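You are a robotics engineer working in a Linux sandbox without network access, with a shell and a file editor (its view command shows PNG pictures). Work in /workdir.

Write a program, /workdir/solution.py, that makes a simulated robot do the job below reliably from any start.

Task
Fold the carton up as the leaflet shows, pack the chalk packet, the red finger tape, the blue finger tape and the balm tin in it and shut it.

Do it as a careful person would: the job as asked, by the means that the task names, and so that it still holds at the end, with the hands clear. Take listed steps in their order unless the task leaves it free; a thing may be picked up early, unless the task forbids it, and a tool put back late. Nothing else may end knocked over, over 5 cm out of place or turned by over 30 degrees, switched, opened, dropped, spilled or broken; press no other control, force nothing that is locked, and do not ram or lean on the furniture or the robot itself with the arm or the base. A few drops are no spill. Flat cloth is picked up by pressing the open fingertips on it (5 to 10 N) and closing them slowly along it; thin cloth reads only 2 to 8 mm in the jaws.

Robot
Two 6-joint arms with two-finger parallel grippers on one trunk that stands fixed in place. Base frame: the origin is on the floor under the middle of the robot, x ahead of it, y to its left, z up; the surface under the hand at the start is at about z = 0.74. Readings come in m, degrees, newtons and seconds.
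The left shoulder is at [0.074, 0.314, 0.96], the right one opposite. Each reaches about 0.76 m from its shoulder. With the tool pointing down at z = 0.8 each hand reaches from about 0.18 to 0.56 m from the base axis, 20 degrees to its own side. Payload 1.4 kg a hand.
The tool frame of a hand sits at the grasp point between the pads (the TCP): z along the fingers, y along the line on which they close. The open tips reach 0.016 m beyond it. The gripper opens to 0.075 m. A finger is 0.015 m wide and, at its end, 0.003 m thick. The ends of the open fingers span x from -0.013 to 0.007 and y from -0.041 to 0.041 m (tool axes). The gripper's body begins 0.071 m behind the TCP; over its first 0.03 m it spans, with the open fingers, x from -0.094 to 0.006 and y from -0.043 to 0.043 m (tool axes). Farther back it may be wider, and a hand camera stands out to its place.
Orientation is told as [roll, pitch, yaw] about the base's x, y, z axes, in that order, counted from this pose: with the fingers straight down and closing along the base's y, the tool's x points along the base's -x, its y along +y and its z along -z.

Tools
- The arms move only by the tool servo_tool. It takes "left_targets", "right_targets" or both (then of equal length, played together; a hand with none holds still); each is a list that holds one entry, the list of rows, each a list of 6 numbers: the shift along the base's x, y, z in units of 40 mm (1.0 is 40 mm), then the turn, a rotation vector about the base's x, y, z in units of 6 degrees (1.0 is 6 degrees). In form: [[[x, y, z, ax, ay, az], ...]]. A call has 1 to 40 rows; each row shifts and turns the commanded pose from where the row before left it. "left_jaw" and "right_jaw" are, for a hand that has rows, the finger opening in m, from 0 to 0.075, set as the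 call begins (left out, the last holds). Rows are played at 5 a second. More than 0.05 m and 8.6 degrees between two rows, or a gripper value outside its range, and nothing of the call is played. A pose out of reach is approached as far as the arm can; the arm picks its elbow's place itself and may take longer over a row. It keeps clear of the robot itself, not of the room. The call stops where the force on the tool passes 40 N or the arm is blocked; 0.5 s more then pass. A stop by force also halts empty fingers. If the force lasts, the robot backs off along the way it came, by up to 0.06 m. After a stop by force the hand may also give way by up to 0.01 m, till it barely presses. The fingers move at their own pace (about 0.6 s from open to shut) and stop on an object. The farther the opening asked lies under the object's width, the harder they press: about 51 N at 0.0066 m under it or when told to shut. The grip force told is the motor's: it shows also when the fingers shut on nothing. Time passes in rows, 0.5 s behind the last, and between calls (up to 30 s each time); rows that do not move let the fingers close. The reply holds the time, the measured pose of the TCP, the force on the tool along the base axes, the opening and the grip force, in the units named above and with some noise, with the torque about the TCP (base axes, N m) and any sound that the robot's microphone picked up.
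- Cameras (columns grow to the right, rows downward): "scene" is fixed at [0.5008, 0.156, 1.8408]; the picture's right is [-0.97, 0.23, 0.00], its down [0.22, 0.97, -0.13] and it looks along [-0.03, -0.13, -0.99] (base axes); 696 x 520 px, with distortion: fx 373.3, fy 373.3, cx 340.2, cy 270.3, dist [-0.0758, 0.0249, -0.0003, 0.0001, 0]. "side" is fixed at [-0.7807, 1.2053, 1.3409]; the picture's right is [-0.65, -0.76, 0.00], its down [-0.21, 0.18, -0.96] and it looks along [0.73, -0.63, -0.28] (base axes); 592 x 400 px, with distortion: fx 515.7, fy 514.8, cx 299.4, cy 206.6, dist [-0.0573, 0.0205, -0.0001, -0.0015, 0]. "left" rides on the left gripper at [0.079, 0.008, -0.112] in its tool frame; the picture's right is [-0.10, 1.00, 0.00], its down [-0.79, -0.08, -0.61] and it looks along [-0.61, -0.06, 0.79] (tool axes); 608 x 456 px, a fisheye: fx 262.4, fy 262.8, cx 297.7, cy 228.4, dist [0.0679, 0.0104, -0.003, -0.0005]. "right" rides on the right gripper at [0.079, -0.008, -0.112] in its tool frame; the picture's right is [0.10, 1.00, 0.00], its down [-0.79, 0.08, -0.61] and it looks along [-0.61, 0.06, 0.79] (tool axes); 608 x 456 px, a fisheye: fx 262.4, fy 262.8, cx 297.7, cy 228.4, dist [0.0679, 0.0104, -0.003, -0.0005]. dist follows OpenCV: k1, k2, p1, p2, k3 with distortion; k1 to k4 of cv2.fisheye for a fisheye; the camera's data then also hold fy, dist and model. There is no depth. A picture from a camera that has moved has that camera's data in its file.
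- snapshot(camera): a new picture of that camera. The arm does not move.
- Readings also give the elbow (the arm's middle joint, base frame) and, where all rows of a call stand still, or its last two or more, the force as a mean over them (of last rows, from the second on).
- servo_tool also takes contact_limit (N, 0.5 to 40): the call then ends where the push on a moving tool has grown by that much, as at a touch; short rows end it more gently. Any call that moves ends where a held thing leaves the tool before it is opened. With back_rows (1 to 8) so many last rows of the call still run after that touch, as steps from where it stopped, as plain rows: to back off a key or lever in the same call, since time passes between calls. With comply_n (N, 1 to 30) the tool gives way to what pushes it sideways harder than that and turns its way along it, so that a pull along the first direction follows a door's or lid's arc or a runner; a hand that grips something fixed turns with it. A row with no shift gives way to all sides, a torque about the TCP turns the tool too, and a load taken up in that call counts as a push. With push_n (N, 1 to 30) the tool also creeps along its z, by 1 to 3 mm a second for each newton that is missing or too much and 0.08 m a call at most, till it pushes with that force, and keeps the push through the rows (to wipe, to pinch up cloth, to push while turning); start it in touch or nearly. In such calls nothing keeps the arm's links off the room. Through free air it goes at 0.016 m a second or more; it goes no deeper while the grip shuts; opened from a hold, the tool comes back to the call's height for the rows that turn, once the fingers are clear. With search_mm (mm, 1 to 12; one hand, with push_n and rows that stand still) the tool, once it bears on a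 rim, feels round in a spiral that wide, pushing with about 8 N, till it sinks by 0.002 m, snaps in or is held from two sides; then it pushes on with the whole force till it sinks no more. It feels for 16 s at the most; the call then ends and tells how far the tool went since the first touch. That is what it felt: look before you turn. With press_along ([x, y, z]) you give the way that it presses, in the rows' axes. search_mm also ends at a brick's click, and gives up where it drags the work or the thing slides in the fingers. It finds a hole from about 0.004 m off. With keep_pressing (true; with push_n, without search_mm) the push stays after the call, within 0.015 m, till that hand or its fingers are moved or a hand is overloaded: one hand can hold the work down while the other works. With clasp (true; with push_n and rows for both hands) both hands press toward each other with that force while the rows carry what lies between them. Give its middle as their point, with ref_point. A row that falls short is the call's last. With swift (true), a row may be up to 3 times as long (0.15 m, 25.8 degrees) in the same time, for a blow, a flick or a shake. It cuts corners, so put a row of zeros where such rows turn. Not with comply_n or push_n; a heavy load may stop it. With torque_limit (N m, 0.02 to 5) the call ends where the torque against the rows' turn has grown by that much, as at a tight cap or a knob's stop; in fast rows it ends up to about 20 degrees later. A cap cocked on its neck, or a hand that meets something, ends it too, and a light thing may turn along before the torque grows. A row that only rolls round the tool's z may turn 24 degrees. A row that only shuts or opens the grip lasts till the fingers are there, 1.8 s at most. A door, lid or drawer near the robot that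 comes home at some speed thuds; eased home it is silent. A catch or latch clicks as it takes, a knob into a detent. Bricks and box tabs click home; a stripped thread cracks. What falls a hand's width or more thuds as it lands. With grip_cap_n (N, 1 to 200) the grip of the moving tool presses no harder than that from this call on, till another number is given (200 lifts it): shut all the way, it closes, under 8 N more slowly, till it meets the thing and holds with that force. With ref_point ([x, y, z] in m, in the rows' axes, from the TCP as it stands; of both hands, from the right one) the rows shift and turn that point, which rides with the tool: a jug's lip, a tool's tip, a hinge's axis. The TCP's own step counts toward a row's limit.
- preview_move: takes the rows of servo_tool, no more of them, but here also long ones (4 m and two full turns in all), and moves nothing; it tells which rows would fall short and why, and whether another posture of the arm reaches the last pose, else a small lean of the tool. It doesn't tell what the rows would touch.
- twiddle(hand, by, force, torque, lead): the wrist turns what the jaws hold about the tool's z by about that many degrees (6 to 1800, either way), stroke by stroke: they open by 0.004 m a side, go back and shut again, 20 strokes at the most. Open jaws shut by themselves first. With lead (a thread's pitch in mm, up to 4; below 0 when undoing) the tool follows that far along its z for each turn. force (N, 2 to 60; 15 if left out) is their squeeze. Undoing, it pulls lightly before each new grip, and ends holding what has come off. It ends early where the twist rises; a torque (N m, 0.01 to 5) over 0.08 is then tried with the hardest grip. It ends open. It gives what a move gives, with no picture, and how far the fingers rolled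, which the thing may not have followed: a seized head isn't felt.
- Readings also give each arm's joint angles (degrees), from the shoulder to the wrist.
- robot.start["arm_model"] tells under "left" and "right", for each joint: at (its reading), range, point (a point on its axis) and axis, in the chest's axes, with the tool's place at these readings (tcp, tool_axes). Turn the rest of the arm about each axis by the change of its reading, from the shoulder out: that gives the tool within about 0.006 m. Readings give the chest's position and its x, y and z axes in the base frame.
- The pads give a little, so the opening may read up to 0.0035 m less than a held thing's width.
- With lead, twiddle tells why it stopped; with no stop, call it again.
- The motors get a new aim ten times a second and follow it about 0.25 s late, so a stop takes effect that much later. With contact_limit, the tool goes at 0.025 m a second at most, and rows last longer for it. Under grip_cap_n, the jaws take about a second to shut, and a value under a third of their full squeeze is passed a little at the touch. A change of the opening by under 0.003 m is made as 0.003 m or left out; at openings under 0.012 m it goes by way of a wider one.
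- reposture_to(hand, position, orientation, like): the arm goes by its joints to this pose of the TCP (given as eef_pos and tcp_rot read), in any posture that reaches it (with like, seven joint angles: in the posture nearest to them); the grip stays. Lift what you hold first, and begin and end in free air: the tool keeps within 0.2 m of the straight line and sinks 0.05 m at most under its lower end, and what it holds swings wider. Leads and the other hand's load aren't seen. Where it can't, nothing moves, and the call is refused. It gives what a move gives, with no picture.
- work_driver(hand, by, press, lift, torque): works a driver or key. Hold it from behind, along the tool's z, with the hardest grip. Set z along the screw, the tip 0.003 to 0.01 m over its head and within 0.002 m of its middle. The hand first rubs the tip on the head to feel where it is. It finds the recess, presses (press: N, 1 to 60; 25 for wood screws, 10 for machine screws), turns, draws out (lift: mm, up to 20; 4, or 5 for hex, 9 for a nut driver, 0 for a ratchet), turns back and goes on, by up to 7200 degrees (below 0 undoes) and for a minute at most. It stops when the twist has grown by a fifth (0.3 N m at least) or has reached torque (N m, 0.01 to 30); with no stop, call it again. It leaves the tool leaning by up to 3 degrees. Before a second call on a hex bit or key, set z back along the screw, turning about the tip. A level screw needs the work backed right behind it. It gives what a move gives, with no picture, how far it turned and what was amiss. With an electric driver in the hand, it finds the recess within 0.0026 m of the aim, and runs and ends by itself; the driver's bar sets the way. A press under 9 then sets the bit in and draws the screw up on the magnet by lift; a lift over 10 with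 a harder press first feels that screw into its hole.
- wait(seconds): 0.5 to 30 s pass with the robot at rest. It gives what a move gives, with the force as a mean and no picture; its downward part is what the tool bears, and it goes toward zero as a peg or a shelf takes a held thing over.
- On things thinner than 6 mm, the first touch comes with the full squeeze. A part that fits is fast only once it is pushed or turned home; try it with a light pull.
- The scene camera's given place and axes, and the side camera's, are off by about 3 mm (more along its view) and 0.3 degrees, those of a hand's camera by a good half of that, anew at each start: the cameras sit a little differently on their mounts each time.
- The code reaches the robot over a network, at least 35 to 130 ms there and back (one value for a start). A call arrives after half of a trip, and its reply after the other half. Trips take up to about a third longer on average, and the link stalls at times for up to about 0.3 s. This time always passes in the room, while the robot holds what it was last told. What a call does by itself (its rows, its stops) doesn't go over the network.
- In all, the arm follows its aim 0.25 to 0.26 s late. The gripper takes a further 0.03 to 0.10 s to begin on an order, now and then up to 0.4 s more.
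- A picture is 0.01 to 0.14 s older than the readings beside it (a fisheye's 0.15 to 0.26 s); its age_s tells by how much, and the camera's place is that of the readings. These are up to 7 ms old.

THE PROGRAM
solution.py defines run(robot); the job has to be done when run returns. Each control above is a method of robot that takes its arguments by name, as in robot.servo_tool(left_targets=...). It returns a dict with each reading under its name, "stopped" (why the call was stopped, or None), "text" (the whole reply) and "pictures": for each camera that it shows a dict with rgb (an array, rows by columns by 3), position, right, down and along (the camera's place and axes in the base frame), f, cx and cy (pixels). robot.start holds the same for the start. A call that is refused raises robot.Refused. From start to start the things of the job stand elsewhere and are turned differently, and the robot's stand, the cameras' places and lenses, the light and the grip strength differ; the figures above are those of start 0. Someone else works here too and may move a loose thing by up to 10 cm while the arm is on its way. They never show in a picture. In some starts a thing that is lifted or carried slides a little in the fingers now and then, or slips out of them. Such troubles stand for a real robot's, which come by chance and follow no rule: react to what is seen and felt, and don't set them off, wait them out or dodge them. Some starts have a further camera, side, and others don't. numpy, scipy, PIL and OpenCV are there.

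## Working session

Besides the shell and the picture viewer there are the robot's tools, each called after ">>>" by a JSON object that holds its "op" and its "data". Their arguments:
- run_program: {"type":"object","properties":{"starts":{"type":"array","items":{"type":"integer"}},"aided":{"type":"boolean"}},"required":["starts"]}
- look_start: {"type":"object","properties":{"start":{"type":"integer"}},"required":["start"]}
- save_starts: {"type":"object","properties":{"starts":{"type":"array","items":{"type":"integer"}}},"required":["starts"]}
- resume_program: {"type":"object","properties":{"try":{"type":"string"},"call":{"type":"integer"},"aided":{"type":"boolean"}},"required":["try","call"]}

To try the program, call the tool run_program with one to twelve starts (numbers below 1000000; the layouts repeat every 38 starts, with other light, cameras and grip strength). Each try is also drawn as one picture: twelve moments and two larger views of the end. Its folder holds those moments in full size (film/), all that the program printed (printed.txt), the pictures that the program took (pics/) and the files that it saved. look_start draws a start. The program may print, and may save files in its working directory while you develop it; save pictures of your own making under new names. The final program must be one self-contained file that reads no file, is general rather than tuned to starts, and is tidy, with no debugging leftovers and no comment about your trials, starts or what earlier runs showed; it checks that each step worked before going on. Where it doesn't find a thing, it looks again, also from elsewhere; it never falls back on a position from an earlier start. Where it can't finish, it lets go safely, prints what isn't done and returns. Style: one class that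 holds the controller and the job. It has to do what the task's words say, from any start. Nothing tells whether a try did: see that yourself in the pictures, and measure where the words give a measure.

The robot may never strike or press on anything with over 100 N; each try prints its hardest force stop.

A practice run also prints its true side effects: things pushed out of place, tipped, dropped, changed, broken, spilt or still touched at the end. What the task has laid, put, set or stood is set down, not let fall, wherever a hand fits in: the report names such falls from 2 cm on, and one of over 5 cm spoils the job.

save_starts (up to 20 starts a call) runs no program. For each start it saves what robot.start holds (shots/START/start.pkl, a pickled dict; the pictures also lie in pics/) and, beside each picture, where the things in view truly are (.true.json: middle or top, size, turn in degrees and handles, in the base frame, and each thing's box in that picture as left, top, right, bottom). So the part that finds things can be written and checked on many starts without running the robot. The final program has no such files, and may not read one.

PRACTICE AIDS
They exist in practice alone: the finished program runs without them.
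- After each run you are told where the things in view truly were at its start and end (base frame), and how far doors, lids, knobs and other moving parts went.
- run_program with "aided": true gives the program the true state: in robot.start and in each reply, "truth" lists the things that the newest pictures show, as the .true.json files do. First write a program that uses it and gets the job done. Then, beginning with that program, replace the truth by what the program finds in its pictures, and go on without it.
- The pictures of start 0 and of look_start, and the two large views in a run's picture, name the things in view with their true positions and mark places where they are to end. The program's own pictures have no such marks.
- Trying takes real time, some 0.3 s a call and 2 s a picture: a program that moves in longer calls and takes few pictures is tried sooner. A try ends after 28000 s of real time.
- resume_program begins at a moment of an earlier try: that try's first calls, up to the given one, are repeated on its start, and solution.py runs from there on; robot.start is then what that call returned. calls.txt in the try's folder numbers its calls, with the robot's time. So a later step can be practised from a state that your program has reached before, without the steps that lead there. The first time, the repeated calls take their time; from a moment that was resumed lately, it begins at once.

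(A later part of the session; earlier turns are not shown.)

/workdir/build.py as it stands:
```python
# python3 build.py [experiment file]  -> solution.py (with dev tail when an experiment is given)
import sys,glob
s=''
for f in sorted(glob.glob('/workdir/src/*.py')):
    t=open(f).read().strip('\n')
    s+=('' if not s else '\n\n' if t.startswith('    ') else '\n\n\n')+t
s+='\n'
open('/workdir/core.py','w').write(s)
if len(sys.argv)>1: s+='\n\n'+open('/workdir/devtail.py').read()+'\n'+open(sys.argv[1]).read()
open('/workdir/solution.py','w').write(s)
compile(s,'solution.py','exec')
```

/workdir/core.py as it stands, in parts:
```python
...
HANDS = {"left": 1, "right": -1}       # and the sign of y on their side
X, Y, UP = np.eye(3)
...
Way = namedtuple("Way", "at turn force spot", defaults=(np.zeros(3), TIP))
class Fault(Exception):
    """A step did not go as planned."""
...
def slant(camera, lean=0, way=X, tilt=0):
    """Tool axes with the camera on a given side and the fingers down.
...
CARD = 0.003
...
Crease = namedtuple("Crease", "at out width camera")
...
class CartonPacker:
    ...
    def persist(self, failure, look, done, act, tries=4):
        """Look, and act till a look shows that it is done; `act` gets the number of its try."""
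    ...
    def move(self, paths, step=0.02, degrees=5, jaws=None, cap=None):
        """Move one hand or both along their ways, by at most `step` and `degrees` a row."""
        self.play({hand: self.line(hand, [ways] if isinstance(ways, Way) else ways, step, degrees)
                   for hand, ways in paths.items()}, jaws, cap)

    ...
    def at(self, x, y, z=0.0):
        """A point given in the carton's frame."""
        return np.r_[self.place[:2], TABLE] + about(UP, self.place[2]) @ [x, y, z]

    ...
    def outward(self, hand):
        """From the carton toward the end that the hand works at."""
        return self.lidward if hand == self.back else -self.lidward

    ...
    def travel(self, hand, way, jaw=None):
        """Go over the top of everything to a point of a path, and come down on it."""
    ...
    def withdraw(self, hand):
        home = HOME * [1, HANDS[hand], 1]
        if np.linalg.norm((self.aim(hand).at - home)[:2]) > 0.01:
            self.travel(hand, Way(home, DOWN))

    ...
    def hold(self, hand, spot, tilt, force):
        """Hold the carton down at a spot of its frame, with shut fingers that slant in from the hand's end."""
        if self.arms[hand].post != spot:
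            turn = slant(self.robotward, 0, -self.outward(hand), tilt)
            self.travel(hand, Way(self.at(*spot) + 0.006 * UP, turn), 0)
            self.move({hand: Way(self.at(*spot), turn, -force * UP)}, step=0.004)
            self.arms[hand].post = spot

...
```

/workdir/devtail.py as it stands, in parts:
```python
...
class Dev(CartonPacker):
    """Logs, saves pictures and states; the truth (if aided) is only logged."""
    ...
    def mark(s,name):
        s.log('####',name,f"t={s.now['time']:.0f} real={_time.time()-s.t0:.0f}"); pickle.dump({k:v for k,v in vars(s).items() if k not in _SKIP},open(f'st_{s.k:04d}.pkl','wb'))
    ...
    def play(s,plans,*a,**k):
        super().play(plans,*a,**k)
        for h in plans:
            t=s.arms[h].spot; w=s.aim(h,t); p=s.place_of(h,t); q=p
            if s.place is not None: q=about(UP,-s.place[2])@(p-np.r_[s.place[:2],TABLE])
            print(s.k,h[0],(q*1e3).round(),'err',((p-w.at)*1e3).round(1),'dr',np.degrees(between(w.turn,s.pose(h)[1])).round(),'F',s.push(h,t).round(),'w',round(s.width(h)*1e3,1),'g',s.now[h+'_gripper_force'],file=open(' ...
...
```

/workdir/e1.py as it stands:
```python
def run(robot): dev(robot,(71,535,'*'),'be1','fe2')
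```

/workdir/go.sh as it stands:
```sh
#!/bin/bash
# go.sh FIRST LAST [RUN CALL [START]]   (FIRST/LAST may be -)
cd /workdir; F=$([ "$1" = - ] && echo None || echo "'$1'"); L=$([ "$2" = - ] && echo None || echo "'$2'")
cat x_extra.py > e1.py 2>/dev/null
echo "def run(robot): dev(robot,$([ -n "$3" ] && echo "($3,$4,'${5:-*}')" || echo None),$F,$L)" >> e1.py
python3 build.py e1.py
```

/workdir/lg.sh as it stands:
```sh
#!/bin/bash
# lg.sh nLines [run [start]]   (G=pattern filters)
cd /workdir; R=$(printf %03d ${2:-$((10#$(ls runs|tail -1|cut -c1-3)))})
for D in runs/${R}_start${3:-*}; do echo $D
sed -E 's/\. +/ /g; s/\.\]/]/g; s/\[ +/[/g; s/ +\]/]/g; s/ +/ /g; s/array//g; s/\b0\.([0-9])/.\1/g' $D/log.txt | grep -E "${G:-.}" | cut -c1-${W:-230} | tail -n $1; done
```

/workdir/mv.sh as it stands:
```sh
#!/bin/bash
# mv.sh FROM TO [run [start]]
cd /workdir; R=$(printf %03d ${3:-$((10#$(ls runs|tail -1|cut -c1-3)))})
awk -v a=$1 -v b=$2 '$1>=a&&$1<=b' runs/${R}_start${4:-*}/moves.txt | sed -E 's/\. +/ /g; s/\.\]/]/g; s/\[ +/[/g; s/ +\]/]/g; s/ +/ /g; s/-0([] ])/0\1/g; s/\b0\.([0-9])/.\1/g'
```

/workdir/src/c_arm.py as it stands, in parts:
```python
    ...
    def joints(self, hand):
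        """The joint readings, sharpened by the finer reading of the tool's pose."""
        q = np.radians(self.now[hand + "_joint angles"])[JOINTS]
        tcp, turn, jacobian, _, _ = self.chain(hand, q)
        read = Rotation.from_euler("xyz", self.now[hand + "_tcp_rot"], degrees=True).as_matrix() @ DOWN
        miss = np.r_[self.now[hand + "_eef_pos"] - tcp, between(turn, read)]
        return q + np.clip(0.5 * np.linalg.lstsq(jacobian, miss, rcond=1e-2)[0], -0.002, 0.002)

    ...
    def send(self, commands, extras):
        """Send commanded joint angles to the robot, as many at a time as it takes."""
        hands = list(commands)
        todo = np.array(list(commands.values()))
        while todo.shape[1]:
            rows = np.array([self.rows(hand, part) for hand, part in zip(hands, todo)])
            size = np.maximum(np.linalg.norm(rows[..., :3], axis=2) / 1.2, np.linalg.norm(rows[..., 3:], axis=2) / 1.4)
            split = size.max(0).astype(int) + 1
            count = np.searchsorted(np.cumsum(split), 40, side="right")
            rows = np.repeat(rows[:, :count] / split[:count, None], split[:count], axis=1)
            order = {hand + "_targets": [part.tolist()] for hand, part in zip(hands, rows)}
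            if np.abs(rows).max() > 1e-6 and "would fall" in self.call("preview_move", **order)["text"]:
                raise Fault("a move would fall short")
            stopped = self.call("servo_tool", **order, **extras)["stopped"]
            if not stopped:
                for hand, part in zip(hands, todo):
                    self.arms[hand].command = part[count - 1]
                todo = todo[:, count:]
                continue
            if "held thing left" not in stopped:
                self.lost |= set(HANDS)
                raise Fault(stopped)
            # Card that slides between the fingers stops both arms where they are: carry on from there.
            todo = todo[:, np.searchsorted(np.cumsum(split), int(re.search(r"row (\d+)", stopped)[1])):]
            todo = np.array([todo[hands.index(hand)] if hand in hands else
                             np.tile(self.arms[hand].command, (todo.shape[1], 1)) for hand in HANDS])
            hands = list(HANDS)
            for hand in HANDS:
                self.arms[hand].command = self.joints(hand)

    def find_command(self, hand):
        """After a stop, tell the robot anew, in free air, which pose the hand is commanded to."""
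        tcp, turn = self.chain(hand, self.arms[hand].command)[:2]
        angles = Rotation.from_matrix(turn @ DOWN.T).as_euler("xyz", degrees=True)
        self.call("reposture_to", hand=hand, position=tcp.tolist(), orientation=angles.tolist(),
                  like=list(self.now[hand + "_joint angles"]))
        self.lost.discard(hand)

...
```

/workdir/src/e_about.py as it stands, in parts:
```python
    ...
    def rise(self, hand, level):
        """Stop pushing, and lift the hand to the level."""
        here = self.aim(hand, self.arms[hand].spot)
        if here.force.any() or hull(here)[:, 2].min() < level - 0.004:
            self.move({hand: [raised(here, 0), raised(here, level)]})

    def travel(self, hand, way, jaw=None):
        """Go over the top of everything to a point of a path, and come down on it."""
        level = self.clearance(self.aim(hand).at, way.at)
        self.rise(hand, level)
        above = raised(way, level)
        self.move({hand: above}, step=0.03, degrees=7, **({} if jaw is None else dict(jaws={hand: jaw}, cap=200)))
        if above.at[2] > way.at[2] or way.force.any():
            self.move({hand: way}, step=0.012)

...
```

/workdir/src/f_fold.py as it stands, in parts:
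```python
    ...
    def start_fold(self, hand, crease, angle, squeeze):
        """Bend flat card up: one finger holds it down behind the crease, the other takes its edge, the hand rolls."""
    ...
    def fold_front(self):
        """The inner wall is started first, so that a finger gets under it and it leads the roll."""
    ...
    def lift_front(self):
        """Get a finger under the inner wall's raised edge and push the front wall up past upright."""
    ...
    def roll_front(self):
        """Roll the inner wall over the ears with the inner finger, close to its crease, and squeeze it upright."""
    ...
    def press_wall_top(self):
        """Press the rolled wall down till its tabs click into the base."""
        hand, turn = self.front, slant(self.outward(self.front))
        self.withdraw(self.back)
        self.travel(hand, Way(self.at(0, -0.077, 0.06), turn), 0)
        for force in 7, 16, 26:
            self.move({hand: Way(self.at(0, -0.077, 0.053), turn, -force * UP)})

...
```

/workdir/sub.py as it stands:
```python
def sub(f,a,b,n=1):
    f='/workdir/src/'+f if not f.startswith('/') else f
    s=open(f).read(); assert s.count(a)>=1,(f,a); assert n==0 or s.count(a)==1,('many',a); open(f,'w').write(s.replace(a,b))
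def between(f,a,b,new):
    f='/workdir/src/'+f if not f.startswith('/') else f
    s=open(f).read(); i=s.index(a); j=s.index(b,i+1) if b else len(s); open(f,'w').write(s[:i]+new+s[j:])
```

```bash
cd /workdir && ./lg.sh 70
```

```text
runs/072_start23
537 #### fold_ear right 1 t=573 real=4
543 ri [.395 .06] 182.3 q=234,.85 e=[.2 1.3 .3] rbe=-40/-39
549 > start_ear right -39.783
565 ri [.396 .06] 182.2 q=218,.83 e=[.8 1.3 .2] rbe=49/50
565 > squeeze_ear right 49.467 .014
585 ri [.397 .057] 181.9 q=216,.82 e=[2.2 -1.5 -.1] rbe=83/84
585 #### fold_ear right -1 t=627 real=55
589 ri [.396 .057] 182.0 q=189,.77 e=[1.3 -1.6 0] lbe=-11/-11
589 > start_ear right -10.946
605 ri [.395 .059] 182.4 q=200,.82 e=[-.5 0 .4] lbe=50/51
605 > squeeze_ear right 50.118 .014
625 ri [.397 .057] 182.0 q=206,.84 e=[2.3 -1.8 0] lbe=91/90
627 #### fold_ear left 1 t=671 real=106
633 le [.395 .057] 182.0 q=271,.78 e=[.1 -1.4 -0] rfe=-40/-39
639 > start_ear left -40.168
655 le [.396 .058] 182.1 q=236,.76 e=[.9 -1.3 .1] rfe=48/49
655 > squeeze_ear left 48.195 .014
675 le [.398 .06] 182.3 q=242,.78 e=[2.9 .7 .3] rfe=87/87
675 #### fold_ear left -1 t=726 real=161
679 le [.397 .059] 182.3 q=215,.70 e=[1.5 .6 .3] lfe=-11/-11
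679 > start_ear left -11.382
695 le [.395 .058] 181.9 q=223,.71 e=[-.2 -1.1 -.1] rbe=79/84 lfe=49/49
695 > squeeze_ear left 48.826 .014
715 le [.398 .06] 182.3 q=233,.75 e=[2.7 1 .3] lfe=90/88 lbe=84/89
715 #### end t=766 real=208
716 truth {'rw': 0, 'fw': 0, 'wt': 0, 'rfe': 87, 'l': 0, 'iw': 0, 'rbe': 84, 'rs': 86, 'bw': 0, 'f': 0, 'lfe': 88, 'lw': 0, 'ls': 80, 'lbe': 89}
```

```bash
cd /workdir && ./go.sh front front 72 715
```

```text
(no output)
```

>>> {"op": "resume_program", "data": {"try": "runs/072_start23", "call": 715, "aided": true}}

```text
start 23: the program ran to its end; ended at 931 s after 137 calls; force stops 0; side effects: kit box is still touched; picture: runs/073_start23/film.png
truly, at the start (base frame, m): carton middle [0.348, 0.058, 0.741], turned -174.0 degrees; chalk packet middle [0.317, 0.348, 0.752], turned -179.0 degrees; carton inside top [0.348, 0.057, 0.743], turned -174.0 degrees; finger tape middle [0.357, 0.425, 0.75], turned -7.0 degrees; finger tape middle [0.62, -0.343, 0.75], turned 4.0 degrees; balm tin middle [0.534, -0.228, 0.75], turned 34.0 degrees; carton inner wall middle [0.332, 0.219, 0.741], turned to -0.0 degrees (shut 90.0, open 0.0); carton wall top middle [0.335, 0.192, 0.741], turned to -0.0 degrees (shut 90.0, open 0.0); carton front wall middle [0.338, 0.164, 0.741], turned to -0.0 degrees (shut 90.0, open 0.0); carton left front ear middle [0.458, 0.177, 0.741], turned to -0.0 degrees (shut 90.0, open 0.0); carton right back ear middle [0.238, -0.059, 0.741], turned to 0.0 degrees (shut 90.0, open 0.0); carton right front ear middle [0.217, 0.153, 0.741], turned to -0.0 degrees (shut 90.0, open 0.0); carton right lid wing middle [0.259, -0.162, 0.741], turned to 0.0 degrees (shut 90.0, open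 0.0); carton back wall middle [0.359, -0.047, 0.741], turned to -0.0 degrees (shut 90.0, open 0.0); carton right side middle [0.228, 0.046, 0.741], turned to 0.0 degrees (shut 90.0, open 0.0); carton lid middle [0.369, -0.148, 0.741], turned to 0.0 degrees (shut 90.0, open 0.0)
truly, at the end (base frame, m): carton middle [0.401, 0.051, 0.741], turned -178.0 degrees; chalk packet middle [0.317, 0.348, 0.752], turned -179.0 degrees; carton inside top [0.401, 0.049, 0.743], turned -178.0 degrees; finger tape middle [0.357, 0.425, 0.75], turned -7.0 degrees; finger tape middle [0.62, -0.343, 0.75], turned 4.0 degrees; balm tin middle [0.513, -0.354, 0.75], turned 18.0 degrees; carton wall top middle [0.398, 0.13, 0.791], turned to 79.3 degrees (shut 90.0, open 0.0); carton right back ear middle [0.335, -0.032, 0.766], turned to 84.2 degrees (shut 90.0, open 0.0); carton front wall middle [0.398, 0.133, 0.766], turned to 89.5 degrees (shut 90.0, open 0.0); carton inner wall middle [0.398, 0.126, 0.768], turned to 99.8 degrees (shut 90.0, open 0.0); carton right side middle [0.304, 0.048, 0.766], turned to 89.9 degrees (shut 90.0, open 0.0); carton back wall middle [0.405, -0.055, 0.741], turned to 0.0 degrees (shut 90.0, open 0.0); carton left back ear middle [0.473, -0.025, 0.766], turned to 89.3 degrees (shut 90.0, open 0.0); carton right front ear middle [0.331, 0.127, 0.766], turned to 89.6 degrees (shut 90.0, open 0.0); carton left side middle [0.497, 0.055, 0.766], turned to 89.7 degrees (shut 90.0, open 0.0); carton left front ear middle [0.465, 0.132, 0.766], turned to 89.6 degrees (shut 90.0, open 0.0)
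truly, parts that move: carton inner wall turns from 90 (shut) to 0 (open) degrees: -0 at the start, -0.2 to 108.5 on the way, 99.8 at the end; carton wall top turns from 90 (shut) to 0 (open) degrees: -0 at the start, -0 to 97.5 on the way, 79.3 at the end; carton front wall turns from 90 (shut) to 0 (open) degrees: -0 at the start, -0.3 to 91 on the way, 89.5 at the end; carton left front ear turns from 90 (shut) to 0 (open) degrees: -0 at the start, -10.8 to 164.8 on the way, 89.6 at the end; carton right back ear turns from 90 (shut) to 0 (open) degrees: 0 at the start, -39.1 to 163.5 on the way, 84.2 at the end; carton right front ear turns from 90 (shut) to 0 (open) degrees: -0 at the start, -39.1 to 164.5 on the way, 89.6 at the end; carton right lid wing turns from 90 (shut) to 0 (open) degrees: 0 at the start, 0 to 0.1 on the way, 0.1 at the end; carton back wall turns from 90 (shut) to 0 (open) degrees: -0 at the start, -0 to 2.3 on the way, 0 at the end
Trying again: stopped in row 9 (left hand): the arm was blocked; the commanded pose is now the measured one
```

```bash
cd /workdir && ./lg.sh 70
```

```text
runs/073_start23
715 #### fold_front t=766 real=0
719 le [.395 .057] 182.1 q=208,.68 e=[-.3 -1.4 .1] rbe=78/84
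719 > start_fold left .0 11.0
738 !! STOP stopped in row 9 (left hand): the arm was blocked; the commanded pose is now the measured one
738 !! FAULT Fault('stopped in row 9 (left hand): the arm was blocked; the commanded pose is now the measured one') [('act', 1163), ('f', 1636), ('start_fold', 1017), ('move', 573), ('play', 1627), ('play', 598), ('send', 629)] 
753 le [.395 .059] 181.9 q=246,.72 e=[-.3 -.2 -.1] iw=0/8 rs=95/86 rbe=77/84
759 > start_fold left .0 12.0
788 le [.395 .057] 182.0 q=275,.76 e=[-.4 -2.2 0] iw=17/17 rbe=76/84
796 > lift_front
810 le [.395 .056] 182.1 q=203,.73 e=[-.1 -2.5 .1] fw=47/45 wt=0/6 iw=21/18 rs=92/86 rbe=76/84
810 > roll_front
836 !! STOP stopped in row 5 (left hand): the held thing left the tool; the commanded pose is now the measured one
840 !! STOP stopped in row 1 (left hand): the held thing left the tool; the commanded pose is now the measured one
842 SOUND heard: click, click
851 le [.397 .059] 182.3 q=205,.72 e=[2.2 -.4 .3] wt=89/79 iw=90/100
851 #### end t=931 real=186
852 truth {'rw': 0, 'fw': 90, 'wt': 79, 'rfe': 90, 'l': 0, 'iw': 100, 'rbe': 84, 'rs': 90, 'bw': 0, 'f': 0, 'lfe': 90, 'lw': 0, 'ls': 90, 'lbe': 89}
```

```bash
cd /workdir && ./mv.sh 719 851; grep -A12 "^738 " runs/073_start23/texts.txt | cut -c1-200;  sed -n 736,740p runs/073_start23/calls.txt | cut -c1-600
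```

```text
722 l [1 -115 77] err [-.8 .8 -2.9] dr [0 0 0] F [0 0 1] w 74.9 g .0
724 l [5 -115 6] err [-5 .7 -3.2] dr [0 1 0] F [0 0 1] w 74.9 g .1
726 l [3 -141 1] err [-3.1 .5 -.8] dr [0 1 0] F [0 0 -12] w 74.9 g .1
728 l [5 -119 0] err [-4.7 -.4 -3.2] dr [0 1 0] F [0 1 -25] w 74.9 g .0
729 l [5 -119 0] err [-4.6 -.9 -3.2] dr [0 1 0] F [0 1 -25] w 69.4 g 9.1
730 l [4 -118 0] err [-4.4 -1.5 -3.2] dr [0 1 0] F [0 1 -25] w 64.6 g 11.9
731 l [5 -120 0] err [-4.7 -.2 -3.3] dr [0 1 0] F [-1 1 -26] w 60.8 g 16.6
732 l [5 -120 0] err [-4.7 .4 -3.2] dr [0 1 0] F [-1 0 -26] w 60.8 g 11.6
734 l [2 -119 4] err [2.6 -2.4 1.1] dr [-1 1 0] F [0 -3 -28] w 60.2 g 6.8
736 l [4 -119 4] err [.9 -2.6 1.4] dr [-1 1 0] F [0 -3 -27] w 58.9 g 9.6
739 l [6 -155 30] err [-.6 1.7 9.9] dr [1 0 0] F [0 0 -2] w 74.2 g .0
741 l [3 -151 148] err [2.8 -2.1 -6.6] dr [-1 -1 0] F [0 0 2] w 74.9 g .1
744 l [96 -286 140] err [-1.8 0 -.3] dr [1 0 1] F [0 0 0] w 74.9 g .1
746 r [10 113 142] err [-6.7 -4.7 -9.6] dr [-1 1 0] F [0 0 1] w .0 g 26.8
749 r [121 392 139] err [-1.9 1 -.6] dr [0 0 0] F [0 0 1] w .0 g 27.0
751 l [-1 -120 88] err [1.4 -.3 -1.6] dr [0 0 0] F [0 0 0] w 74.9 g .0
755 r [-1 108 94] err [1.2 -.3 -1.9] dr [0 0 0] F [0 0 1] w .0 g 26.2
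757 r [5 108 6] err [-5.3 -.3 -3.3] dr [0 1 0] F [0 -1 1] w .0 g 26.4
759 r [6 107 3] err [-5.7 1 -.1] dr [1 1 0] F [-1 -1 -25] w .0 g 26.4
762 l [0 -114 78] err [.3 .1 -.8] dr [0 0 0] F [0 0 1] w 74.9 g .0
764 l [4 -115 7] err [-4.4 .5 -2.5] dr [0 1 0] F [0 0 1] w 74.9 g .1
766 l [4 -141 1] err [-3.9 .9 -.9] dr [0 0 0] F [0 0 -11] w 74.9 g .0
768 l [5 -120 -1] err [-5.4 .7 -3.3] dr [0 1 0] F [-1 1 -25] w 74.9 g .1
769 l [5 -119 1] err [-4.6 -.8 -2] dr [0 1 0] F [-1 1 -25] w 69.1 g 7.7
770 l [5 -119 0] err [-5.2 -1.2 -3] dr [0 1 0] F [-1 1 -25] w 64.6 g 9.1
771 l [6 -119 0] err [-5.5 -1.3 -3.1] dr [0 1 0] F [-1 1 -25] w 60.5 g 14.3
772 l [6 -119 0] err [-5.5 -1.2 -3.1] dr [0 1 0] F [-1 1 -25] w 60.5 g 14.1
774 l [3 -118 4] err [2.8 -2.2 1.1] dr [-1 0 0] F [0 -3 -27] w 59.2 g 7.4
776 l [4 -119 4] err [1.2 -.8 1] dr [0 0 0] F [0 -3 -27] w 55.0 g 8.9
778 l [5 -130 3] err [.4 10.1 .3] dr [2 0 1] F [0 -5 -24] w 43.5 g 9.0
780 l [6 -141 13] err [-1.1 20.6 9.6] dr [4 0 2] F [0 -4 -3] w 73.6 g .1
782 l [8 -121 61] err [-2.3 .7 -2.4] dr [0 0 0] F [0 0 1] w 74.6 g .0
784 l [4 -119 77] err [1.2 -.7 .7] dr [0 0 0] F [0 0 -1] w 74.6 g .2
786 l [4 -123 88] err [-4.5 2.5 -1.6] dr [0 1 0] F [0 0 0] w 74.6 g .0
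790 r [3 101 97] err [-2.6 4.7 1.1] dr [1 0 0] F [0 -1 0] w .0 g 26.3
792 r [10 8 88] err [-.3 1.7 -.6] dr [0 0 0] F [0 0 0] w .0 g 27.1
794 r [14 12 6] err [-4.4 -1.8 -2.6] dr [0 0 0] F [0 -1 1] w .0 g 26.7
796 r [13 10 5] err [-2.8 -.4 1.8] dr [0 0 0] F [0 -1 -22] w .0 g 26.1
798 l [0 -196 77] err [.2 2.3 -1.4] dr [1 0 0] F [0 0 0] w 74.6 g .1
800 l [5 -195 2] err [-5.1 .9 -2.8] dr [0 0 0] F [0 0 0] w 74.6 g .0
802 l [6 -167 4] err [-5.6 -5.7 -.5] dr [-1 1 0] F [0 0 1] w 74.6 g .4
804 l [-1 -63 73] err [1.2 -.5 5.2] dr [-1 0 0] F [1 -5 -4] w 74.6 g .5
806 l [-1 -168 122] err [.7 -2.3 2.2] dr [-1 0 0] F [0 0 -1] w 74.6 g .0
808 l [4 -119 87] err [-4.3 -.8 -2.7] dr [0 1 0] F [0 0 1] w 74.6 g .1
812 l [1 -121 111] err [-.7 .4 -.5] dr [0 0 0] F [0 0 0] w 74.6 g .0
814 l [0 -161 137] err [.3 1.3 -1.7] dr [1 0 0] F [0 0 1] w 44.5 g .0
816 l [3 -160 117] err [-3 -.1 -3.2] dr [0 0 0] F [0 0 1] w 44.5 g .0
818 l [4 -151 66] err [-4 .5 -1.8] dr [0 0 0] F [0 0 0] w 44.5 g .1
820 l [2 -75 70] err [-2.1 -3.7 -.2] dr [0 0 0] F [0 -3 0] w 44.5 g .1
822 l [1 -67 66] err [-1 -5.2 -1.8] dr [-1 0 0] F [0 -6 -6] w 44.5 g .2
824 l [0 -62 58] err [.4 -5.5 -5.3] dr [0 0 0] F [0 -3 -9] w 44.8 g .4
826 l [-1 -66 44] err [.9 .1 -15] dr [1 0 0] F [-1 3 -10] w 45.1 g 2.8
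828 l [-1 -65 41] err [1 0 -15] dr [1 -1 0] F [-1 3 -8] w 26.6 g 2.3
830 l [1 -58 30] err [-1 -.5 -13.7] dr [1 0 -1] F [-1 3 -8] w 26.6 g 2.7
832 l [5 -60 17] err [-5.1 1.7 -19.4] dr [1 1 0] F [-1 3 -6] w 26.6 g 1.8
834 l [8 -59 5] err [-7.7 1.9 -21.4] dr [2 1 0] F [0 2 -3] w 25.9 g 1.6
838 l [10 -81 2] err [-9.7 2.3 -17.6] dr [1 2 0] F [0 1 0] w 16.0 g .2
842 l [7 -80 2] err [-7.5 1.6 -14] dr [1 1 0] F [0 1 -1] w 11.8 g 3.2
843 l [7 -79 2] err [-7.3 .4 -14.2] dr [1 1 0] F [0 1 -1] w 8.6 g 53.3
844 l [8 -82 4] err [-8.1 3.6 -12] dr [1 1 0] F [0 0 -2] w 30.4 g .1
845 l [7 -84 5] err [-7.5 5.8 -11.3] dr [2 1 0] F [0 0 -3] w 60.5 g .0
847 l [-1 -81 97] err [1 3.3 -2.6] dr [1 0 0] F [0 -1 1] w 60.5 g .0
849 l [3 -121 87] err [-3.2 .8 -2.6] dr [0 1 0] F [0 0 1] w 74.9 g .0
738 servo_tool time: 797.8
left_eef_pos: [0.3835, 0.1872, 0.7712]
left_tcp_rot: [35.6, -1.8, 0.7]
left_wrist_force: [-1.3, 0.7, 2.1]
left_torque: [-0.1, -0.19, -0.08]
left_width: 0.0406
left_gripper_force: 0.1
left_joint angles: [29.8, 53.7, 0.0, 83.3, 61.6, 121.0, 36.4]
left_elbow: [0.262, 0.1839, 1.116]
right_eef_pos: [0.4003, -0.0661, 0.7562]
right_tcp_rot: [30.2, 1.2, 0.6]
right_wrist_force: [0.6, -0.4, 4.1]
right_torque: [0.0, -0.09, -0.02]
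736 794.9 s servo_tool
737 795.0 s preview_move
738 797.8 s servo_tool
739 799.5 s servo_tool
740 799.6 s preview_move
```

```bash
cd /workdir && python3 - <<'E'
from sub import *
between('f_fold.py','    def fold_front','    def lift_front','''    def fold_front(self):
        """The inner wall is started first, so that a finger gets under it and it leads the roll."""
        hand, clicks, unsure, pressed = self.front, self.clicks, {}, False

        def bent(*parts):
            return sum(self.folds[part] for part in parts)

        def look():
            if self.clicks > clicks:
                unsure.clear()
                self.folds.update({"front wall": 90, "wall top": 88, "inner wall": 92})
            self.look(hand, (0, -0.12), self.robotward, unsure)

        def act(attempt):
            nonlocal pressed
            if bent("front wall") > 80 and bent("wall top", "inner wall") > 160:
                self.press_wall_top()
                pressed = True
            elif bent("front wall") < 20 and bent("wall top", "inner wall") < 14:
                unsure["inner wall"] = 0, 50
                self.hold(self.back, (0, 0.108, CARD), 30, 24)
                self.start_fold(hand, Crease(self.at(0, -0.134, CARD / 2), -self.lidward, 0.05, self.robotward),
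                                bent("wall top", "inner wall"), 11 + attempt)
            else:
                unsure.update({"front wall": (0, 100), "inner wall": (0, 120)})
                self.hold(self.back, (0.01 * self.near, 0.01, CARD), 18, 22)
                if bent("front wall") < 20:
                    self.lift_front()
                else:
                    self.roll_front()
                    self.folds.update({"front wall": 90, "wall top": 70, "inner wall": 105})

        self.persist("the inner wall's tabs do not click in", look, lambda: pressed and self.clicks > clicks, act, 10)

''')
between('f_fold.py','    def press_wall_top','    def crease_lid','''    def press_wall_top(self):
        """Press the rolled wall down over each of its tabs, so that they click into the base."""
        hand, turn = self.front, slant(self.outward(self.front))
        self.withdraw(self.back)
        for x in -0.04, 0.04:
            self.travel(hand, Way(self.at(x, -0.078, 0.06), turn), 0)
            for force in 7, 16, 26:
                self.move({hand: Way(self.at(x, -0.078, 0.053), turn, -force * UP)})

''')
E
cat > x_extra.py <<'E'
_ff=Dev.fold_front
def _f2(s): s.mark('x'); s.press_wall_top(); s.look(s.front,(0,-.12),s.robotward,{})
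Dev.fold_front=_f2
E
./go.sh front back 73 851; : > x_extra.py
```

```text
(no output)
```

>>> {"op": "resume_program", "data": {"try": "runs/073_start23", "call": 851, "aided": true}}

```text
start 23: the program ran to its end; ended at 1160 s after 186 calls; force stops 0; side effects: none; picture: runs/074_start23/film.png
truly, at the start (base frame, m): carton middle [0.348, 0.058, 0.741], turned -174.0 degrees; chalk packet middle [0.317, 0.348, 0.752], turned -179.0 degrees; carton inside top [0.348, 0.057, 0.743], turned -174.0 degrees; finger tape middle [0.357, 0.425, 0.75], turned -7.0 degrees; finger tape middle [0.62, -0.343, 0.75], turned 4.0 degrees; balm tin middle [0.534, -0.228, 0.75], turned 34.0 degrees; carton inner wall middle [0.332, 0.219, 0.741], turned to -0.0 degrees (shut 90.0, open 0.0); carton wall top middle [0.335, 0.192, 0.741], turned to -0.0 degrees (shut 90.0, open 0.0); carton front wall middle [0.338, 0.164, 0.741], turned to -0.0 degrees (shut 90.0, open 0.0); carton left front ear middle [0.458, 0.177, 0.741], turned to -0.0 degrees (shut 90.0, open 0.0); carton right back ear middle [0.238, -0.059, 0.741], turned to 0.0 degrees (shut 90.0, open 0.0); carton right front ear middle [0.217, 0.153, 0.741], turned to -0.0 degrees (shut 90.0, open 0.0); carton right lid wing middle [0.259, -0.162, 0.741], turned to 0.0 degrees (shut 90.0, open 0.0); carton back wall middle [0.359, -0.047, 0.741], turned to -0.0 degrees (shut 90.0, open 0.0); carton right side middle [0.228, 0.046, 0.741], turned to 0.0 degrees (shut 90.0, open 0.0); carton lid middle [0.369, -0.148, 0.741], turned to 0.0 degrees (shut 90.0, open 0.0)
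truly, at the end (base frame, m): carton middle [0.4, 0.052, 0.742], turned -178.0 degrees; chalk packet middle [0.317, 0.348, 0.752], turned -179.0 degrees; carton inside top [0.4, 0.05, 0.743], turned -178.0 degrees; finger tape middle [0.357, 0.425, 0.75], turned -7.0 degrees; finger tape middle [0.62, -0.343, 0.75], turned 4.0 degrees; balm tin middle [0.513, -0.354, 0.75], turned 18.0 degrees; carton lid flap middle [0.41, -0.252, 0.742], turned to 0.1 degrees (shut 90.0, open 0.0); carton lid middle [0.407, -0.156, 0.741], turned to 0.0 degrees (shut 90.0, open 0.0); carton left lid wing middle [0.518, -0.155, 0.742], turned to 0.2 degrees (shut 90.0, open 0.0); carton right lid wing middle [0.296, -0.162, 0.742], turned to 0.1 degrees (shut 90.0, open 0.0); carton back wall middle [0.404, -0.055, 0.742], turned to -0.0 degrees (shut 90.0, open 0.0); carton left back ear middle [0.472, -0.025, 0.766], turned to 89.2 degrees (shut 90.0, open 0.0); carton right back ear middle [0.334, -0.032, 0.766], turned to 84.1 degrees (shut 90.0, open 0.0); carton right front ear middle [0.331, 0.128, 0.766], turned to 89.6 degrees (shut 90.0, open 0.0); carton wall top middle [0.398, 0.13, 0.791], turned to 89.9 degrees (shut 90.0, open 0.0); carton front wall middle [0.398, 0.133, 0.766], turned to 89.4 degrees (shut 90.0, open 0.0)
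truly, parts that move: carton inner wall turns from 90 (shut) to 0 (open) degrees: -0 at the start, -0.2 to 108.5 on the way, 89.3 at the end; carton wall top turns from 90 (shut) to 0 (open) degrees: -0 at the start, -0 to 97.5 on the way, 89.9 at the end; carton front wall turns from 90 (shut) to 0 (open) degrees: -0 at the start, -0.3 to 91 on the way, 89.4 at the end; carton left front ear turns from 90 (shut) to 0 (open) degrees: -0 at the start, -0 to 132.2 on the way, 89.6 at the end; carton right back ear turns from 90 (shut) to 0 (open) degrees: 0 at the start, 0 to 84.2 on the way, 84.1 at the end; carton right front ear turns from 90 (shut) to 0 (open) degrees: -0 at the start, -0 to 100.6 on the way, 89.6 at the end; carton right lid wing turns from 90 (shut) to 0 (open) degrees: 0 at the start, 0 to 0.1 on the way, 0.1 at the end; carton back wall turns from 90 (shut) to 0 (open) degrees: -0 at the start, -0.1 to 0.1 on the way, -0 at the end
```

```bash
cd /workdir && ./lg.sh 70
```

```text
runs/074_start23
851 #### x t=931 real=0
851 > press_wall_top
883 le [.397 .06] 182.4 q=273,.75 e=[1.9 -.3 .4]
883 #### crease_wing -1 t=970 real=31
887 ri [.39 .061] 182.2 q=317,.88 e=[-5.1 1.1 .2] lw=0/0
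889 > start_fold right .0 11.0
910 ri [.391 .058] 181.7 q=296,.85 e=[-3.7 -1.6 -.3] fw=95/89 lw=0/0
910 > start_fold right .0 12.0
931 ri [.392 .059] 181.7 q=292,.84 e=[-3.2 -1.3 -.3] fw=96/89 lw=0/0
931 > start_fold right .0 13.0
952 ri [.392 .059] 181.7 q=293,.84 e=[-2.9 -1.2 -.3] fw=96/89 lw=0/0
952 > start_fold right .0 14.0
973 ri [.392 .059] 181.7 q=291,.84 e=[-2.9 -1.2 -.3] fw=96/89 lw=0/0
973 > start_fold right .0 15.0
994 ri [.392 .059] 181.6 q=288,.83 e=[-3.4 -1.1 -.4] fw=96/89 lw=0/0
994 > start_fold right .0 16.0
1015 ri [.392 .059] 181.6 q=293,.85 e=[-3.5 -1.3 -.4] fw=96/89 lw=0/0
1015 > start_fold right .0 17.0
1036 ri [.391 .058] 181.6 q=304,.88 e=[-2.6 -2.4 -.4] fw=96/89 lw=0/0
1036 EXC [('dev', 1656), ('<lambda>', 1649), ('f', 1641), ('crease_wing', 1256), ('persist', 415)] Fault("the lid's left wing does not stay up")
1037 truth {'rw': 0, 'fw': 89, 'wt': 90, 'rfe': 90, 'l': 0, 'iw': 89, 'rbe': 84, 'rs': 90, 'bw': 0, 'f': 0, 'lfe': 90, 'lw': 0, 'ls': 90, 'lbe': 89}
```

```bash
cd /workdir && ./mv.sh 887 930; ./mv.sh 995 1013; grep -n "def pinch" -A32 old/x_prim_ctx7.py | cut -c1-220
```

```text
889 l [91 -282 139] err [-1.8 -.2 -.8] dr [0 0 1] F [0 0 1] w 74.9 g .2
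892 r [-53 223 39] err [-9.1 -3.7 -14] dr [-1 -1 0] F [-2 0 6] w 74.6 g .1
894 r [-50 226 2] err [-12.4 -6.2 -7.1] dr [-2 0 0] F [-2 0 2] w 74.2 g .0
896 r [-79 227 3] err [-9.3 -7.1 1.3] dr [-3 -2 0] F [-2 -1 -15] w 74.2 g .1
898 r [-57 227 1] err [-11 -7.9 -2.2] dr [-5 -2 0] F [-2 -1 -29] w 73.9 g .1
899 r [-60 227 1] err [-8.2 -7 -1.9] dr [-4 -2 0] F [-2 -1 -30] w 68.8 g 5.6
900 r [-59 227 0] err [-9.1 -7.7 -2.5] dr [-5 -2 0] F [-2 -1 -30] w 66.2 g 7.5
902 r [-48 224 -1] err [-10.1 3.2 -3.9] dr [0 -1 0] F [-5 -2 -28] w 35.2 g .2
904 r [-80 224 10] err [22.1 4.6 7.5] dr [1 -8 0] F [-4 -1 -7] w 74.6 g .1
906 r [-49 236 49] err [-8 -8.7 -13.5] dr [-2 -1 0] F [-3 1 3] w 74.9 g .1
908 r [-17 268 75] err [-12.9 -8.3 -15] dr [-2 0 -1] F [-2 1 8] w 74.9 g .1
913 r [-53 223 39] err [-9.4 -3.5 -13.8] dr [-1 -1 0] F [-2 0 5] w 74.9 g .0
915 r [-52 226 2] err [-10.7 -5.8 -6.8] dr [-2 -1 0] F [-2 0 2] w 74.9 g .0
917 r [-81 226 4] err [-8.3 -5.9 1.6] dr [-3 -2 0] F [-2 -1 -15] w 74.6 g .1
919 r [-59 226 1] err [-9 -6.1 -1.7] dr [-4 -2 0] F [-2 -1 -30] w 74.2 g .1
920 r [-60 226 0] err [-8.6 -6.2 -2.3] dr [-4 -2 0] F [-2 -1 -30] w 69.4 g 6.9
921 r [-60 226 0] err [-8.2 -6.4 -2.6] dr [-4 -2 0] F [-2 -1 -30] w 67.2 g 8.9
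923 r [-48 222 -1] err [-10.2 3.5 -3.9] dr [0 -1 0] F [-4 -2 -28] w 36.2 g .0
925 r [-79 223 10] err [21.1 3.8 7] dr [1 -8 0] F [-4 -1 -7] w 74.6 g .0
927 r [-50 235 48] err [-7.7 -9.2 -14.6] dr [-1 -1 0] F [-3 1 4] w 74.9 g .0
929 r [-17 268 76] err [-12.8 -8.9 -13.7] dr [-2 0 -1] F [-2 1 8] w 74.9 g .0
997 r [-48 226 41] err [-14.1 -6 -12.2] dr [-1 0 0] F [-2 0 6] w 74.6 g .1
999 r [-49 226 2] err [-13.3 -6.1 -6.9] dr [-1 0 0] F [-2 0 3] w 74.6 g .1
1001 r [-79 227 3] err [-10.2 -6.9 1.2] dr [-3 -2 0] F [-2 -1 -16] w 74.2 g .1
1003 r [-57 227 1] err [-11.5 -7.5 -2] dr [-4 -2 0] F [-2 -1 -29] w 73.9 g .1
1004 r [-59 227 1] err [-9.4 -6.9 -1.7] dr [-4 -2 0] F [-2 -1 -30] w 69.1 g 6.1
1005 r [-56 227 0] err [-11.7 -7.8 -2.8] dr [-4 -2 0] F [-2 -1 -29] w 42.2 g 9.1
1007 r [-71 223 3] err [3.9 4.8 -.3] dr [1 -4 0] F [-5 -1 -27] w 34.2 g .0
1009 r [-91 224 10] err [23.4 4 7.5] dr [1 -8 0] F [-5 -1 -6] w 74.2 g .0
1011 r [-57 235 52] err [-9.6 -7.3 -11.5] dr [-1 -1 0] F [-3 0 3] w 74.9 g .0
1013 r [-18 268 77] err [-12.1 -8.6 -13.1] dr [-1 0 -1] F [-2 1 7] w 74.9 g .0
24:def pinch(c,h,H,u,r,cam,a0,top,P=26,N=11,F=3,deg=2):
25-    e=np.cross(UP,u); e*=np.sign(e@cam)
26-    T=lambda rho:tool_axes(u*sin(rho)-UP*cos(rho),e)
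27-    sg=np.sign(T(0)[:,1]@u); B=lambda w:np.array([0,-sg*(w/2+.001),.016])
28-    d=JAW-r*cos(a0)-.005; b=H-u*d+.003*UP; r0=-2.2
29-    c.quiet=True
30-    c.move({h:Way(b+.05*UP,T(r0),spot=B(JAW))},jaws={h:JAW},cap=200)
31-    c.move({h:Way(b+.006*UP,T(r0),spot=B(JAW))},step=.012)
32-    mid=B(JAW)*[1,.3,1]
33-    c.move({h:Way(b+T(r0)@(mid-B(JAW)),T(r0),-12*UP,mid)},step=.004)
34-    tips=lambda t:c.log('  tips',t,*[np.r_[(c.place_of(h,B(c.width(h))*[1,k,1])-H)@np.c_[u,UP]*1e3].round(1) for k in(1,-1)],'w',c.width(h),'g',c.now[h+'_gripper_force'])
35-    mid=B(JAW)*[1,.85,1]; c.move({h:Way(b+T(r0)@(mid-B(JAW)),T(r0),-P*UP,mid)}); tips('down')
36-    outer=lambda:c.place_of(h,B(c.width(h))*[1,-1,1])@u
37-    for w in(.068,.063,.058):
38-        was=outer(); c.grip(h,w,cap=200,rows=2); tips(w)
39-        if was-outer()<.0025: break
40-    w1=c.width(h); c.grip(h,.035,cap=N,rows=2); w=c.width(h); tips('cap')
41-    d=w-r*cos(a0); hh=r*sin(a0); b=c.place_of(h,B(w)); b[2]=TABLE+.003; out=f'pinch a0={a0:.0f} N={N} F={F} P={P} w0={w1*1e3:.1f},{w*1e3:.1f}'
42-    last=r0
43-    for rho in np.arange(12,top+1,11):
44-        c.move({h:Way(b,T(rho),-P*UP-u*F,B(c.width(h)-.002))},degrees=deg,jaws={h:0.035}); last=rho
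45-        out+=f' | {rho} w{c.width(h)*1e3:.1f} g{c.now[h+"_gripper_force"]}'
46-        tips(rho)
47-        if c.width(h)<r-.003: break
48-    w=c.width(h)
49-    c.move({h:Way(b,T(last),-5*UP,spot=B(w))},jaws={h:JAW},cap=200)
50-    c.move({h:[Way(b+.004*UP,T(last),spot=B(JAW)),Way(b+.05*UP,T(last/2),spot=B(JAW))]}); c.quiet=False; c.log(out); c.peek(h)
51-def arc(c,h,H,u,r,cam,a0,end,lean=15,tilt=7,k=.22,N=5,w=JAW):
52-    e=np.cross(UP,u); e=e*np.sign(e@cam)
53-    R=about(np.cross(UP,e),lean)@tool_axes(-u*sin(tilt)-UP*cos(tilt),e)
54-    T=np.array([.002,np.sign(R[:,1]@u)*w/2,.016])
55-    rad=lambda a:u*cos(a)+UP*sin(a); tan=lambda a:-u*sin(a)+UP*cos(a)
56-    def P(a):
--
67:def pinches(c):
68-    c.move({'right':Way(np.array([.33,-.25,.88]),DOWN)})
69-    for s,n in((-1,'left side'),(1,'right side')):
70-        for i in range(4):
71-            a=c.ang.get(n,0)
72-            if a>18: break
73-            lift(c,'left',.06)
74-            pinch(c,'left',c.at(s*.0965,-.02),s*c.frame[:,0],.0492,Y,a,34)
75-def arcs(c):
76-    lift(c,'left',.1); c.move({'left':Way(c.at(0,-.1,.11),c.aim('left').turn)})
77-    hold(c,'right',c.at(0,.065),HR); c.peek('left')
78-    for s,n in((-1,'left side'),(1,'right side')):
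79-        arc(c,'left',c.at(s*.0965,-.025),s*c.frame[:,0],.0492,Y,c.ang[n],145)
80-def ear1(c,h,sx,sy,a0):
81-    out,o=sx*c.frame[:,0],sy*c.frame[:,1]; H=c.at(sx*.0965,sy*.078,.012); r=.047
82-    def plan(ahead,lean,tilt):
83-        L=[]
84-        for i,a in enumerate(np.r_[a0-17,a0-3,np.linspace(a0+5,85,10),60,30]):
85-            e=o*cos(a)-out*sin(a); t=-o*sin(a)-out*cos(a); y=np.interp(a,[0,50],[0,ahead]); cam=o*cos(y)-out*sin(y); f=-o*sin(y)-out*cos(y)
86-            R=tool_axes(-UP-cam*np.tan(np.radians(lean))+f*np.tan(np.radians(tilt)),cam)
87-            L.append(Way(H+e*r-t*np.interp(a-y,[0,60],[.0015,.007])+UP*.008*np.clip(a/60,0,1),R,t*2*(1<i<12),np.array([0,-np.sign(R[:,1]@f)*.03,.016])))
88-        c.var=(ahead,lean,tilt)
89-        return [L[0]._replace(at=L[0].at+.05*UP)]+L+[L[-1]._replace(at=L[-1].at+.045*UP)]
90-    c.quiet=True; c.grip(h,.06,cap=200,rows=3)
91-    L=c.choose(h,(plan(a,l,t) for a in(35,20,5) for l,t in((20,8),(28,8),(28,3)))); c.log('ear1',sx,sy,c.var)
92-    c.move({h:L[0]}); c.move({h:L[1]},step=.012); c.move({h:L[2:7]},step=.012); c.peek(h); c.move({h:L[7:13]},step=.012); c.peek(h); c.move({h:L[13:]},step=.012); c.peek(h)
93-def ear2(c,h,sx,sy,a0,last):
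94-    out,o=sx*c.frame[:,0],sy*c.frame[:,1]; H=c.at(sx*.0975,sy*.078,.027); r=.041
95-    end=180-np.degrees(np.arcsin((last-.006)/r))
96-    A=np.r_[a0-25,a0,65,80,100,115,130,145,end]; W=np.r_[[.055]*5,.050,.044,.034,last]
97-    def plan(ahead,lean,tilt):
98-        L=[]
99-        for i,(a,w) in enumerate(zip(A,W)):
```

View /workdir/runs/074_start23/p0910ri.png

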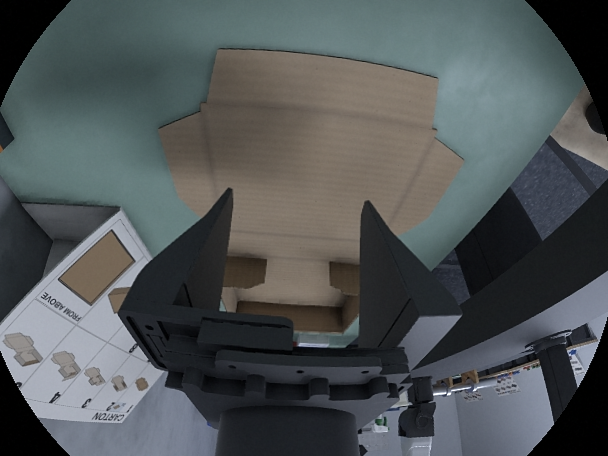

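```bash
cd /workdir && python3 - <<'E'
from sub import *
sub('c_arm.py','''            if "held thing left" not in stopped:
                self.lost |= set(HANDS)
                raise Fault(stopped)
''','''            self.lost |= set(HANDS)
            if "held thing left" not in stopped:
                raise Fault(stopped)
''')
sub('e_about.py','''        self.rise(hand, level)
        above =''','''        self.rise(hand, level)
        if hand in self.lost:
            self.find_command(hand)
        above =''')
sub('/workdir/devtail.py',"            t=s.arms[h].spot;","            A=s.arms[h]; print(s.k,h[0],int(A.force.any()),*np.degrees(A.goal-s.joints(h)).round(2),*A.heading.round(1),*np.degrees(A.goal).round(),*np.degrees(A.goal-(plans[h][-2][:6] if len(plans[h])>1 else A.goal)).round(2),file=open('joints.txt','a'))\n            t=s.arms[h].spot;")
E
cat > x_extra.py <<'E'
_cw=Dev.crease_wing
def _f2(s,sign):
    if s.k<890: s.lost|=set(HANDS)
    _cw(s,sign)
Dev.crease_wing=_f2
E
./go.sh w1 back 74 883; : > x_extra.py
```

```text
(no output)
```

>>> {"op": "resume_program", "data": {"try": "runs/074_start23", "call": 883, "aided": true}}

```text
start 23: the program ran to its end; ended at 1301 s after 283 calls; force stops 0; side effects: kit box is still touched; picture: runs/075_start23/film.png
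truly, at the start (base frame, m): carton middle [0.348, 0.058, 0.741], turned -174.0 degrees; chalk packet middle [0.317, 0.348, 0.752], turned -179.0 degrees; carton inside top [0.348, 0.057, 0.743], turned -174.0 degrees; finger tape middle [0.357, 0.425, 0.75], turned -7.0 degrees; finger tape middle [0.62, -0.343, 0.75], turned 4.0 degrees; balm tin middle [0.534, -0.228, 0.75], turned 34.0 degrees; carton inner wall middle [0.332, 0.219, 0.741], turned to -0.0 degrees (shut 90.0, open 0.0); carton wall top middle [0.335, 0.192, 0.741], turned to -0.0 degrees (shut 90.0, open 0.0); carton front wall middle [0.338, 0.164, 0.741], turned to -0.0 degrees (shut 90.0, open 0.0); carton left front ear middle [0.458, 0.177, 0.741], turned to -0.0 degrees (shut 90.0, open 0.0); carton right back ear middle [0.238, -0.059, 0.741], turned to 0.0 degrees (shut 90.0, open 0.0); carton right front ear middle [0.217, 0.153, 0.741], turned to -0.0 degrees (shut 90.0, open 0.0); carton right lid wing middle [0.259, -0.162, 0.741], turned to 0.0 degrees (shut 90.0, open 0.0); carton back wall middle [0.359, -0.047, 0.741], turned to -0.0 degrees (shut 90.0, open 0.0); carton right side middle [0.228, 0.046, 0.741], turned to 0.0 degrees (shut 90.0, open 0.0); carton lid middle [0.369, -0.148, 0.741], turned to 0.0 degrees (shut 90.0, open 0.0)
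truly, at the end (base frame, m): carton middle [0.393, 0.049, 0.741], turned -180.0 degrees; chalk packet middle [0.317, 0.348, 0.752], turned -179.0 degrees; carton inside top [0.393, 0.048, 0.743], turned -180.0 degrees; finger tape middle [0.357, 0.425, 0.75], turned -7.0 degrees; finger tape middle [0.62, -0.343, 0.75], turned 4.0 degrees; balm tin middle [0.513, -0.354, 0.75], turned 18.0 degrees; carton inner wall middle [0.392, 0.124, 0.766], turned to 89.3 degrees (shut 90.0, open 0.0); carton front wall middle [0.392, 0.131, 0.766], turned to 89.4 degrees (shut 90.0, open 0.0); carton wall top middle [0.392, 0.128, 0.791], turned to 89.9 degrees (shut 90.0, open 0.0); carton lid flap middle [0.394, -0.203, 0.873], turned to 50.8 degrees (shut 90.0, open 0.0); carton right front ear middle [0.325, 0.127, 0.766], turned to 89.6 degrees (shut 90.0, open 0.0); carton right side middle [0.296, 0.049, 0.766], turned to 89.6 degrees (shut 90.0, open 0.0); carton left side middle [0.489, 0.05, 0.766], turned to 89.6 degrees (shut 90.0, open 0.0); carton right back ear middle [0.324, -0.032, 0.766], turned to 85.0 degrees (shut 90.0, open 0.0); carton left back ear middle [0.462, -0.029, 0.766], turned to 89.5 degrees (shut 90.0, open 0.0); carton back wall middle [0.393, -0.053, 0.755], turned to 34.4 degrees (shut 90.0, open 0.0)
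truly, parts that move: carton inner wall turns from 90 (shut) to 0 (open) degrees: -0 at the start, -0 to 99.8 on the way, 89.3 at the end; carton wall top turns from 90 (shut) to 0 (open) degrees: -0 at the start, -0 to 89.9 on the way, 89.9 at the end; carton front wall turns from 90 (shut) to 0 (open) degrees: -0 at the start, -0 to 89.5 on the way, 89.4 at the end; carton left front ear turns from 90 (shut) to 0 (open) degrees: -0 at the start, -0 to -0 on the way, -0 at the end; carton right back ear turns from 90 (shut) to 0 (open) degrees: 0 at the start, 0 to 89.8 on the way, 85 at the end; carton right front ear turns from 90 (shut) to 0 (open) degrees: -0 at the start, -0 to 89.6 on the way, 89.6 at the end; carton right lid wing turns from 90 (shut) to 0 (open) degrees: 0 at the start, 0 to 172 on the way, 90.8 at the end; carton back wall turns from 90 (shut) to 0 (open) degrees: -0 at the start, -0.1 to 90.3 on the way, 34.4 at the end
```

```bash
cd /workdir && ./lg.sh 70
```

```text
runs/075_start23
883 #### crease_wing -1 t=970 real=0
888 ri [.394 .062] 182.3 q=296,.88 e=[-.8 1.9 .3] lw=0/0
891 > start_fold right .0 11.0
916 ri [.391 .061] 180.8 q=363,.90 e=[.5 -1.2 -.2] fw=95/89 lw=23/26
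922 > swing right 23.139 168.0 14.0
961 ri [.392 .06] 180.7 q=207,.79 e=[2.2 -1.6 -.3] lw=98/98
961 #### crease_wing 1 t=1048 real=71
965 ri [.39 .063] 180.9 q=264,.84 e=[-.1 1 -.1] rw=0/0
969 > start_fold right .0 11.0
996 ri [.39 .061] 180.4 q=326,.82 e=[3.3 .2 .4] fw=96/89 rw=27/24
1002 > swing right 27.493 168.0 14.0
1033 ri [.389 .06] 180.3 q=263,.82 e=[1.6 -.4 -.7] rw=96/95
1033 #### crease_flap t=1126 real=156
1037 ri [.39 .06] 180.3 q=288,.94 e=[3.4 -1.1 -.7] f=0/0
1041 > start_fold right .0 11.0
1069 ri [.387 .057] 180.4 q=327,.91 e=[.3 -.6 .4] f=27/26
1075 > swing right 26.844 110.0
1100 ri [.387 .058] 180.6 q=237,.78 e=[-.3 .3 .6] f=54/54
1100 #### fold_back t=1203 real=231
1104 ri [.39 .057] 180.0 q=282,.75 e=[3.1 -.5 0] bw=0/-0
1112 > lift_lid
1128 ri [.39 .057] 180.3 q=408,.83 e=[2.5 -.6 .3] bw=15/17
1128 > push_back_wall
1165 ri [.386 .06] 180.5 q=312,.85 e=[-.9 1.9 .5] bw=33/34
1165 #### end t=1300 real=342
1166 truth {'rw': 95, 'fw': 89, 'wt': 90, 'rfe': 90, 'l': 0, 'iw': 89, 'rbe': 85, 'rs': 90, 'bw': 34, 'f': 51, 'lfe': 90, 'lw': 97, 'ls': 90, 'lbe': 90}
```

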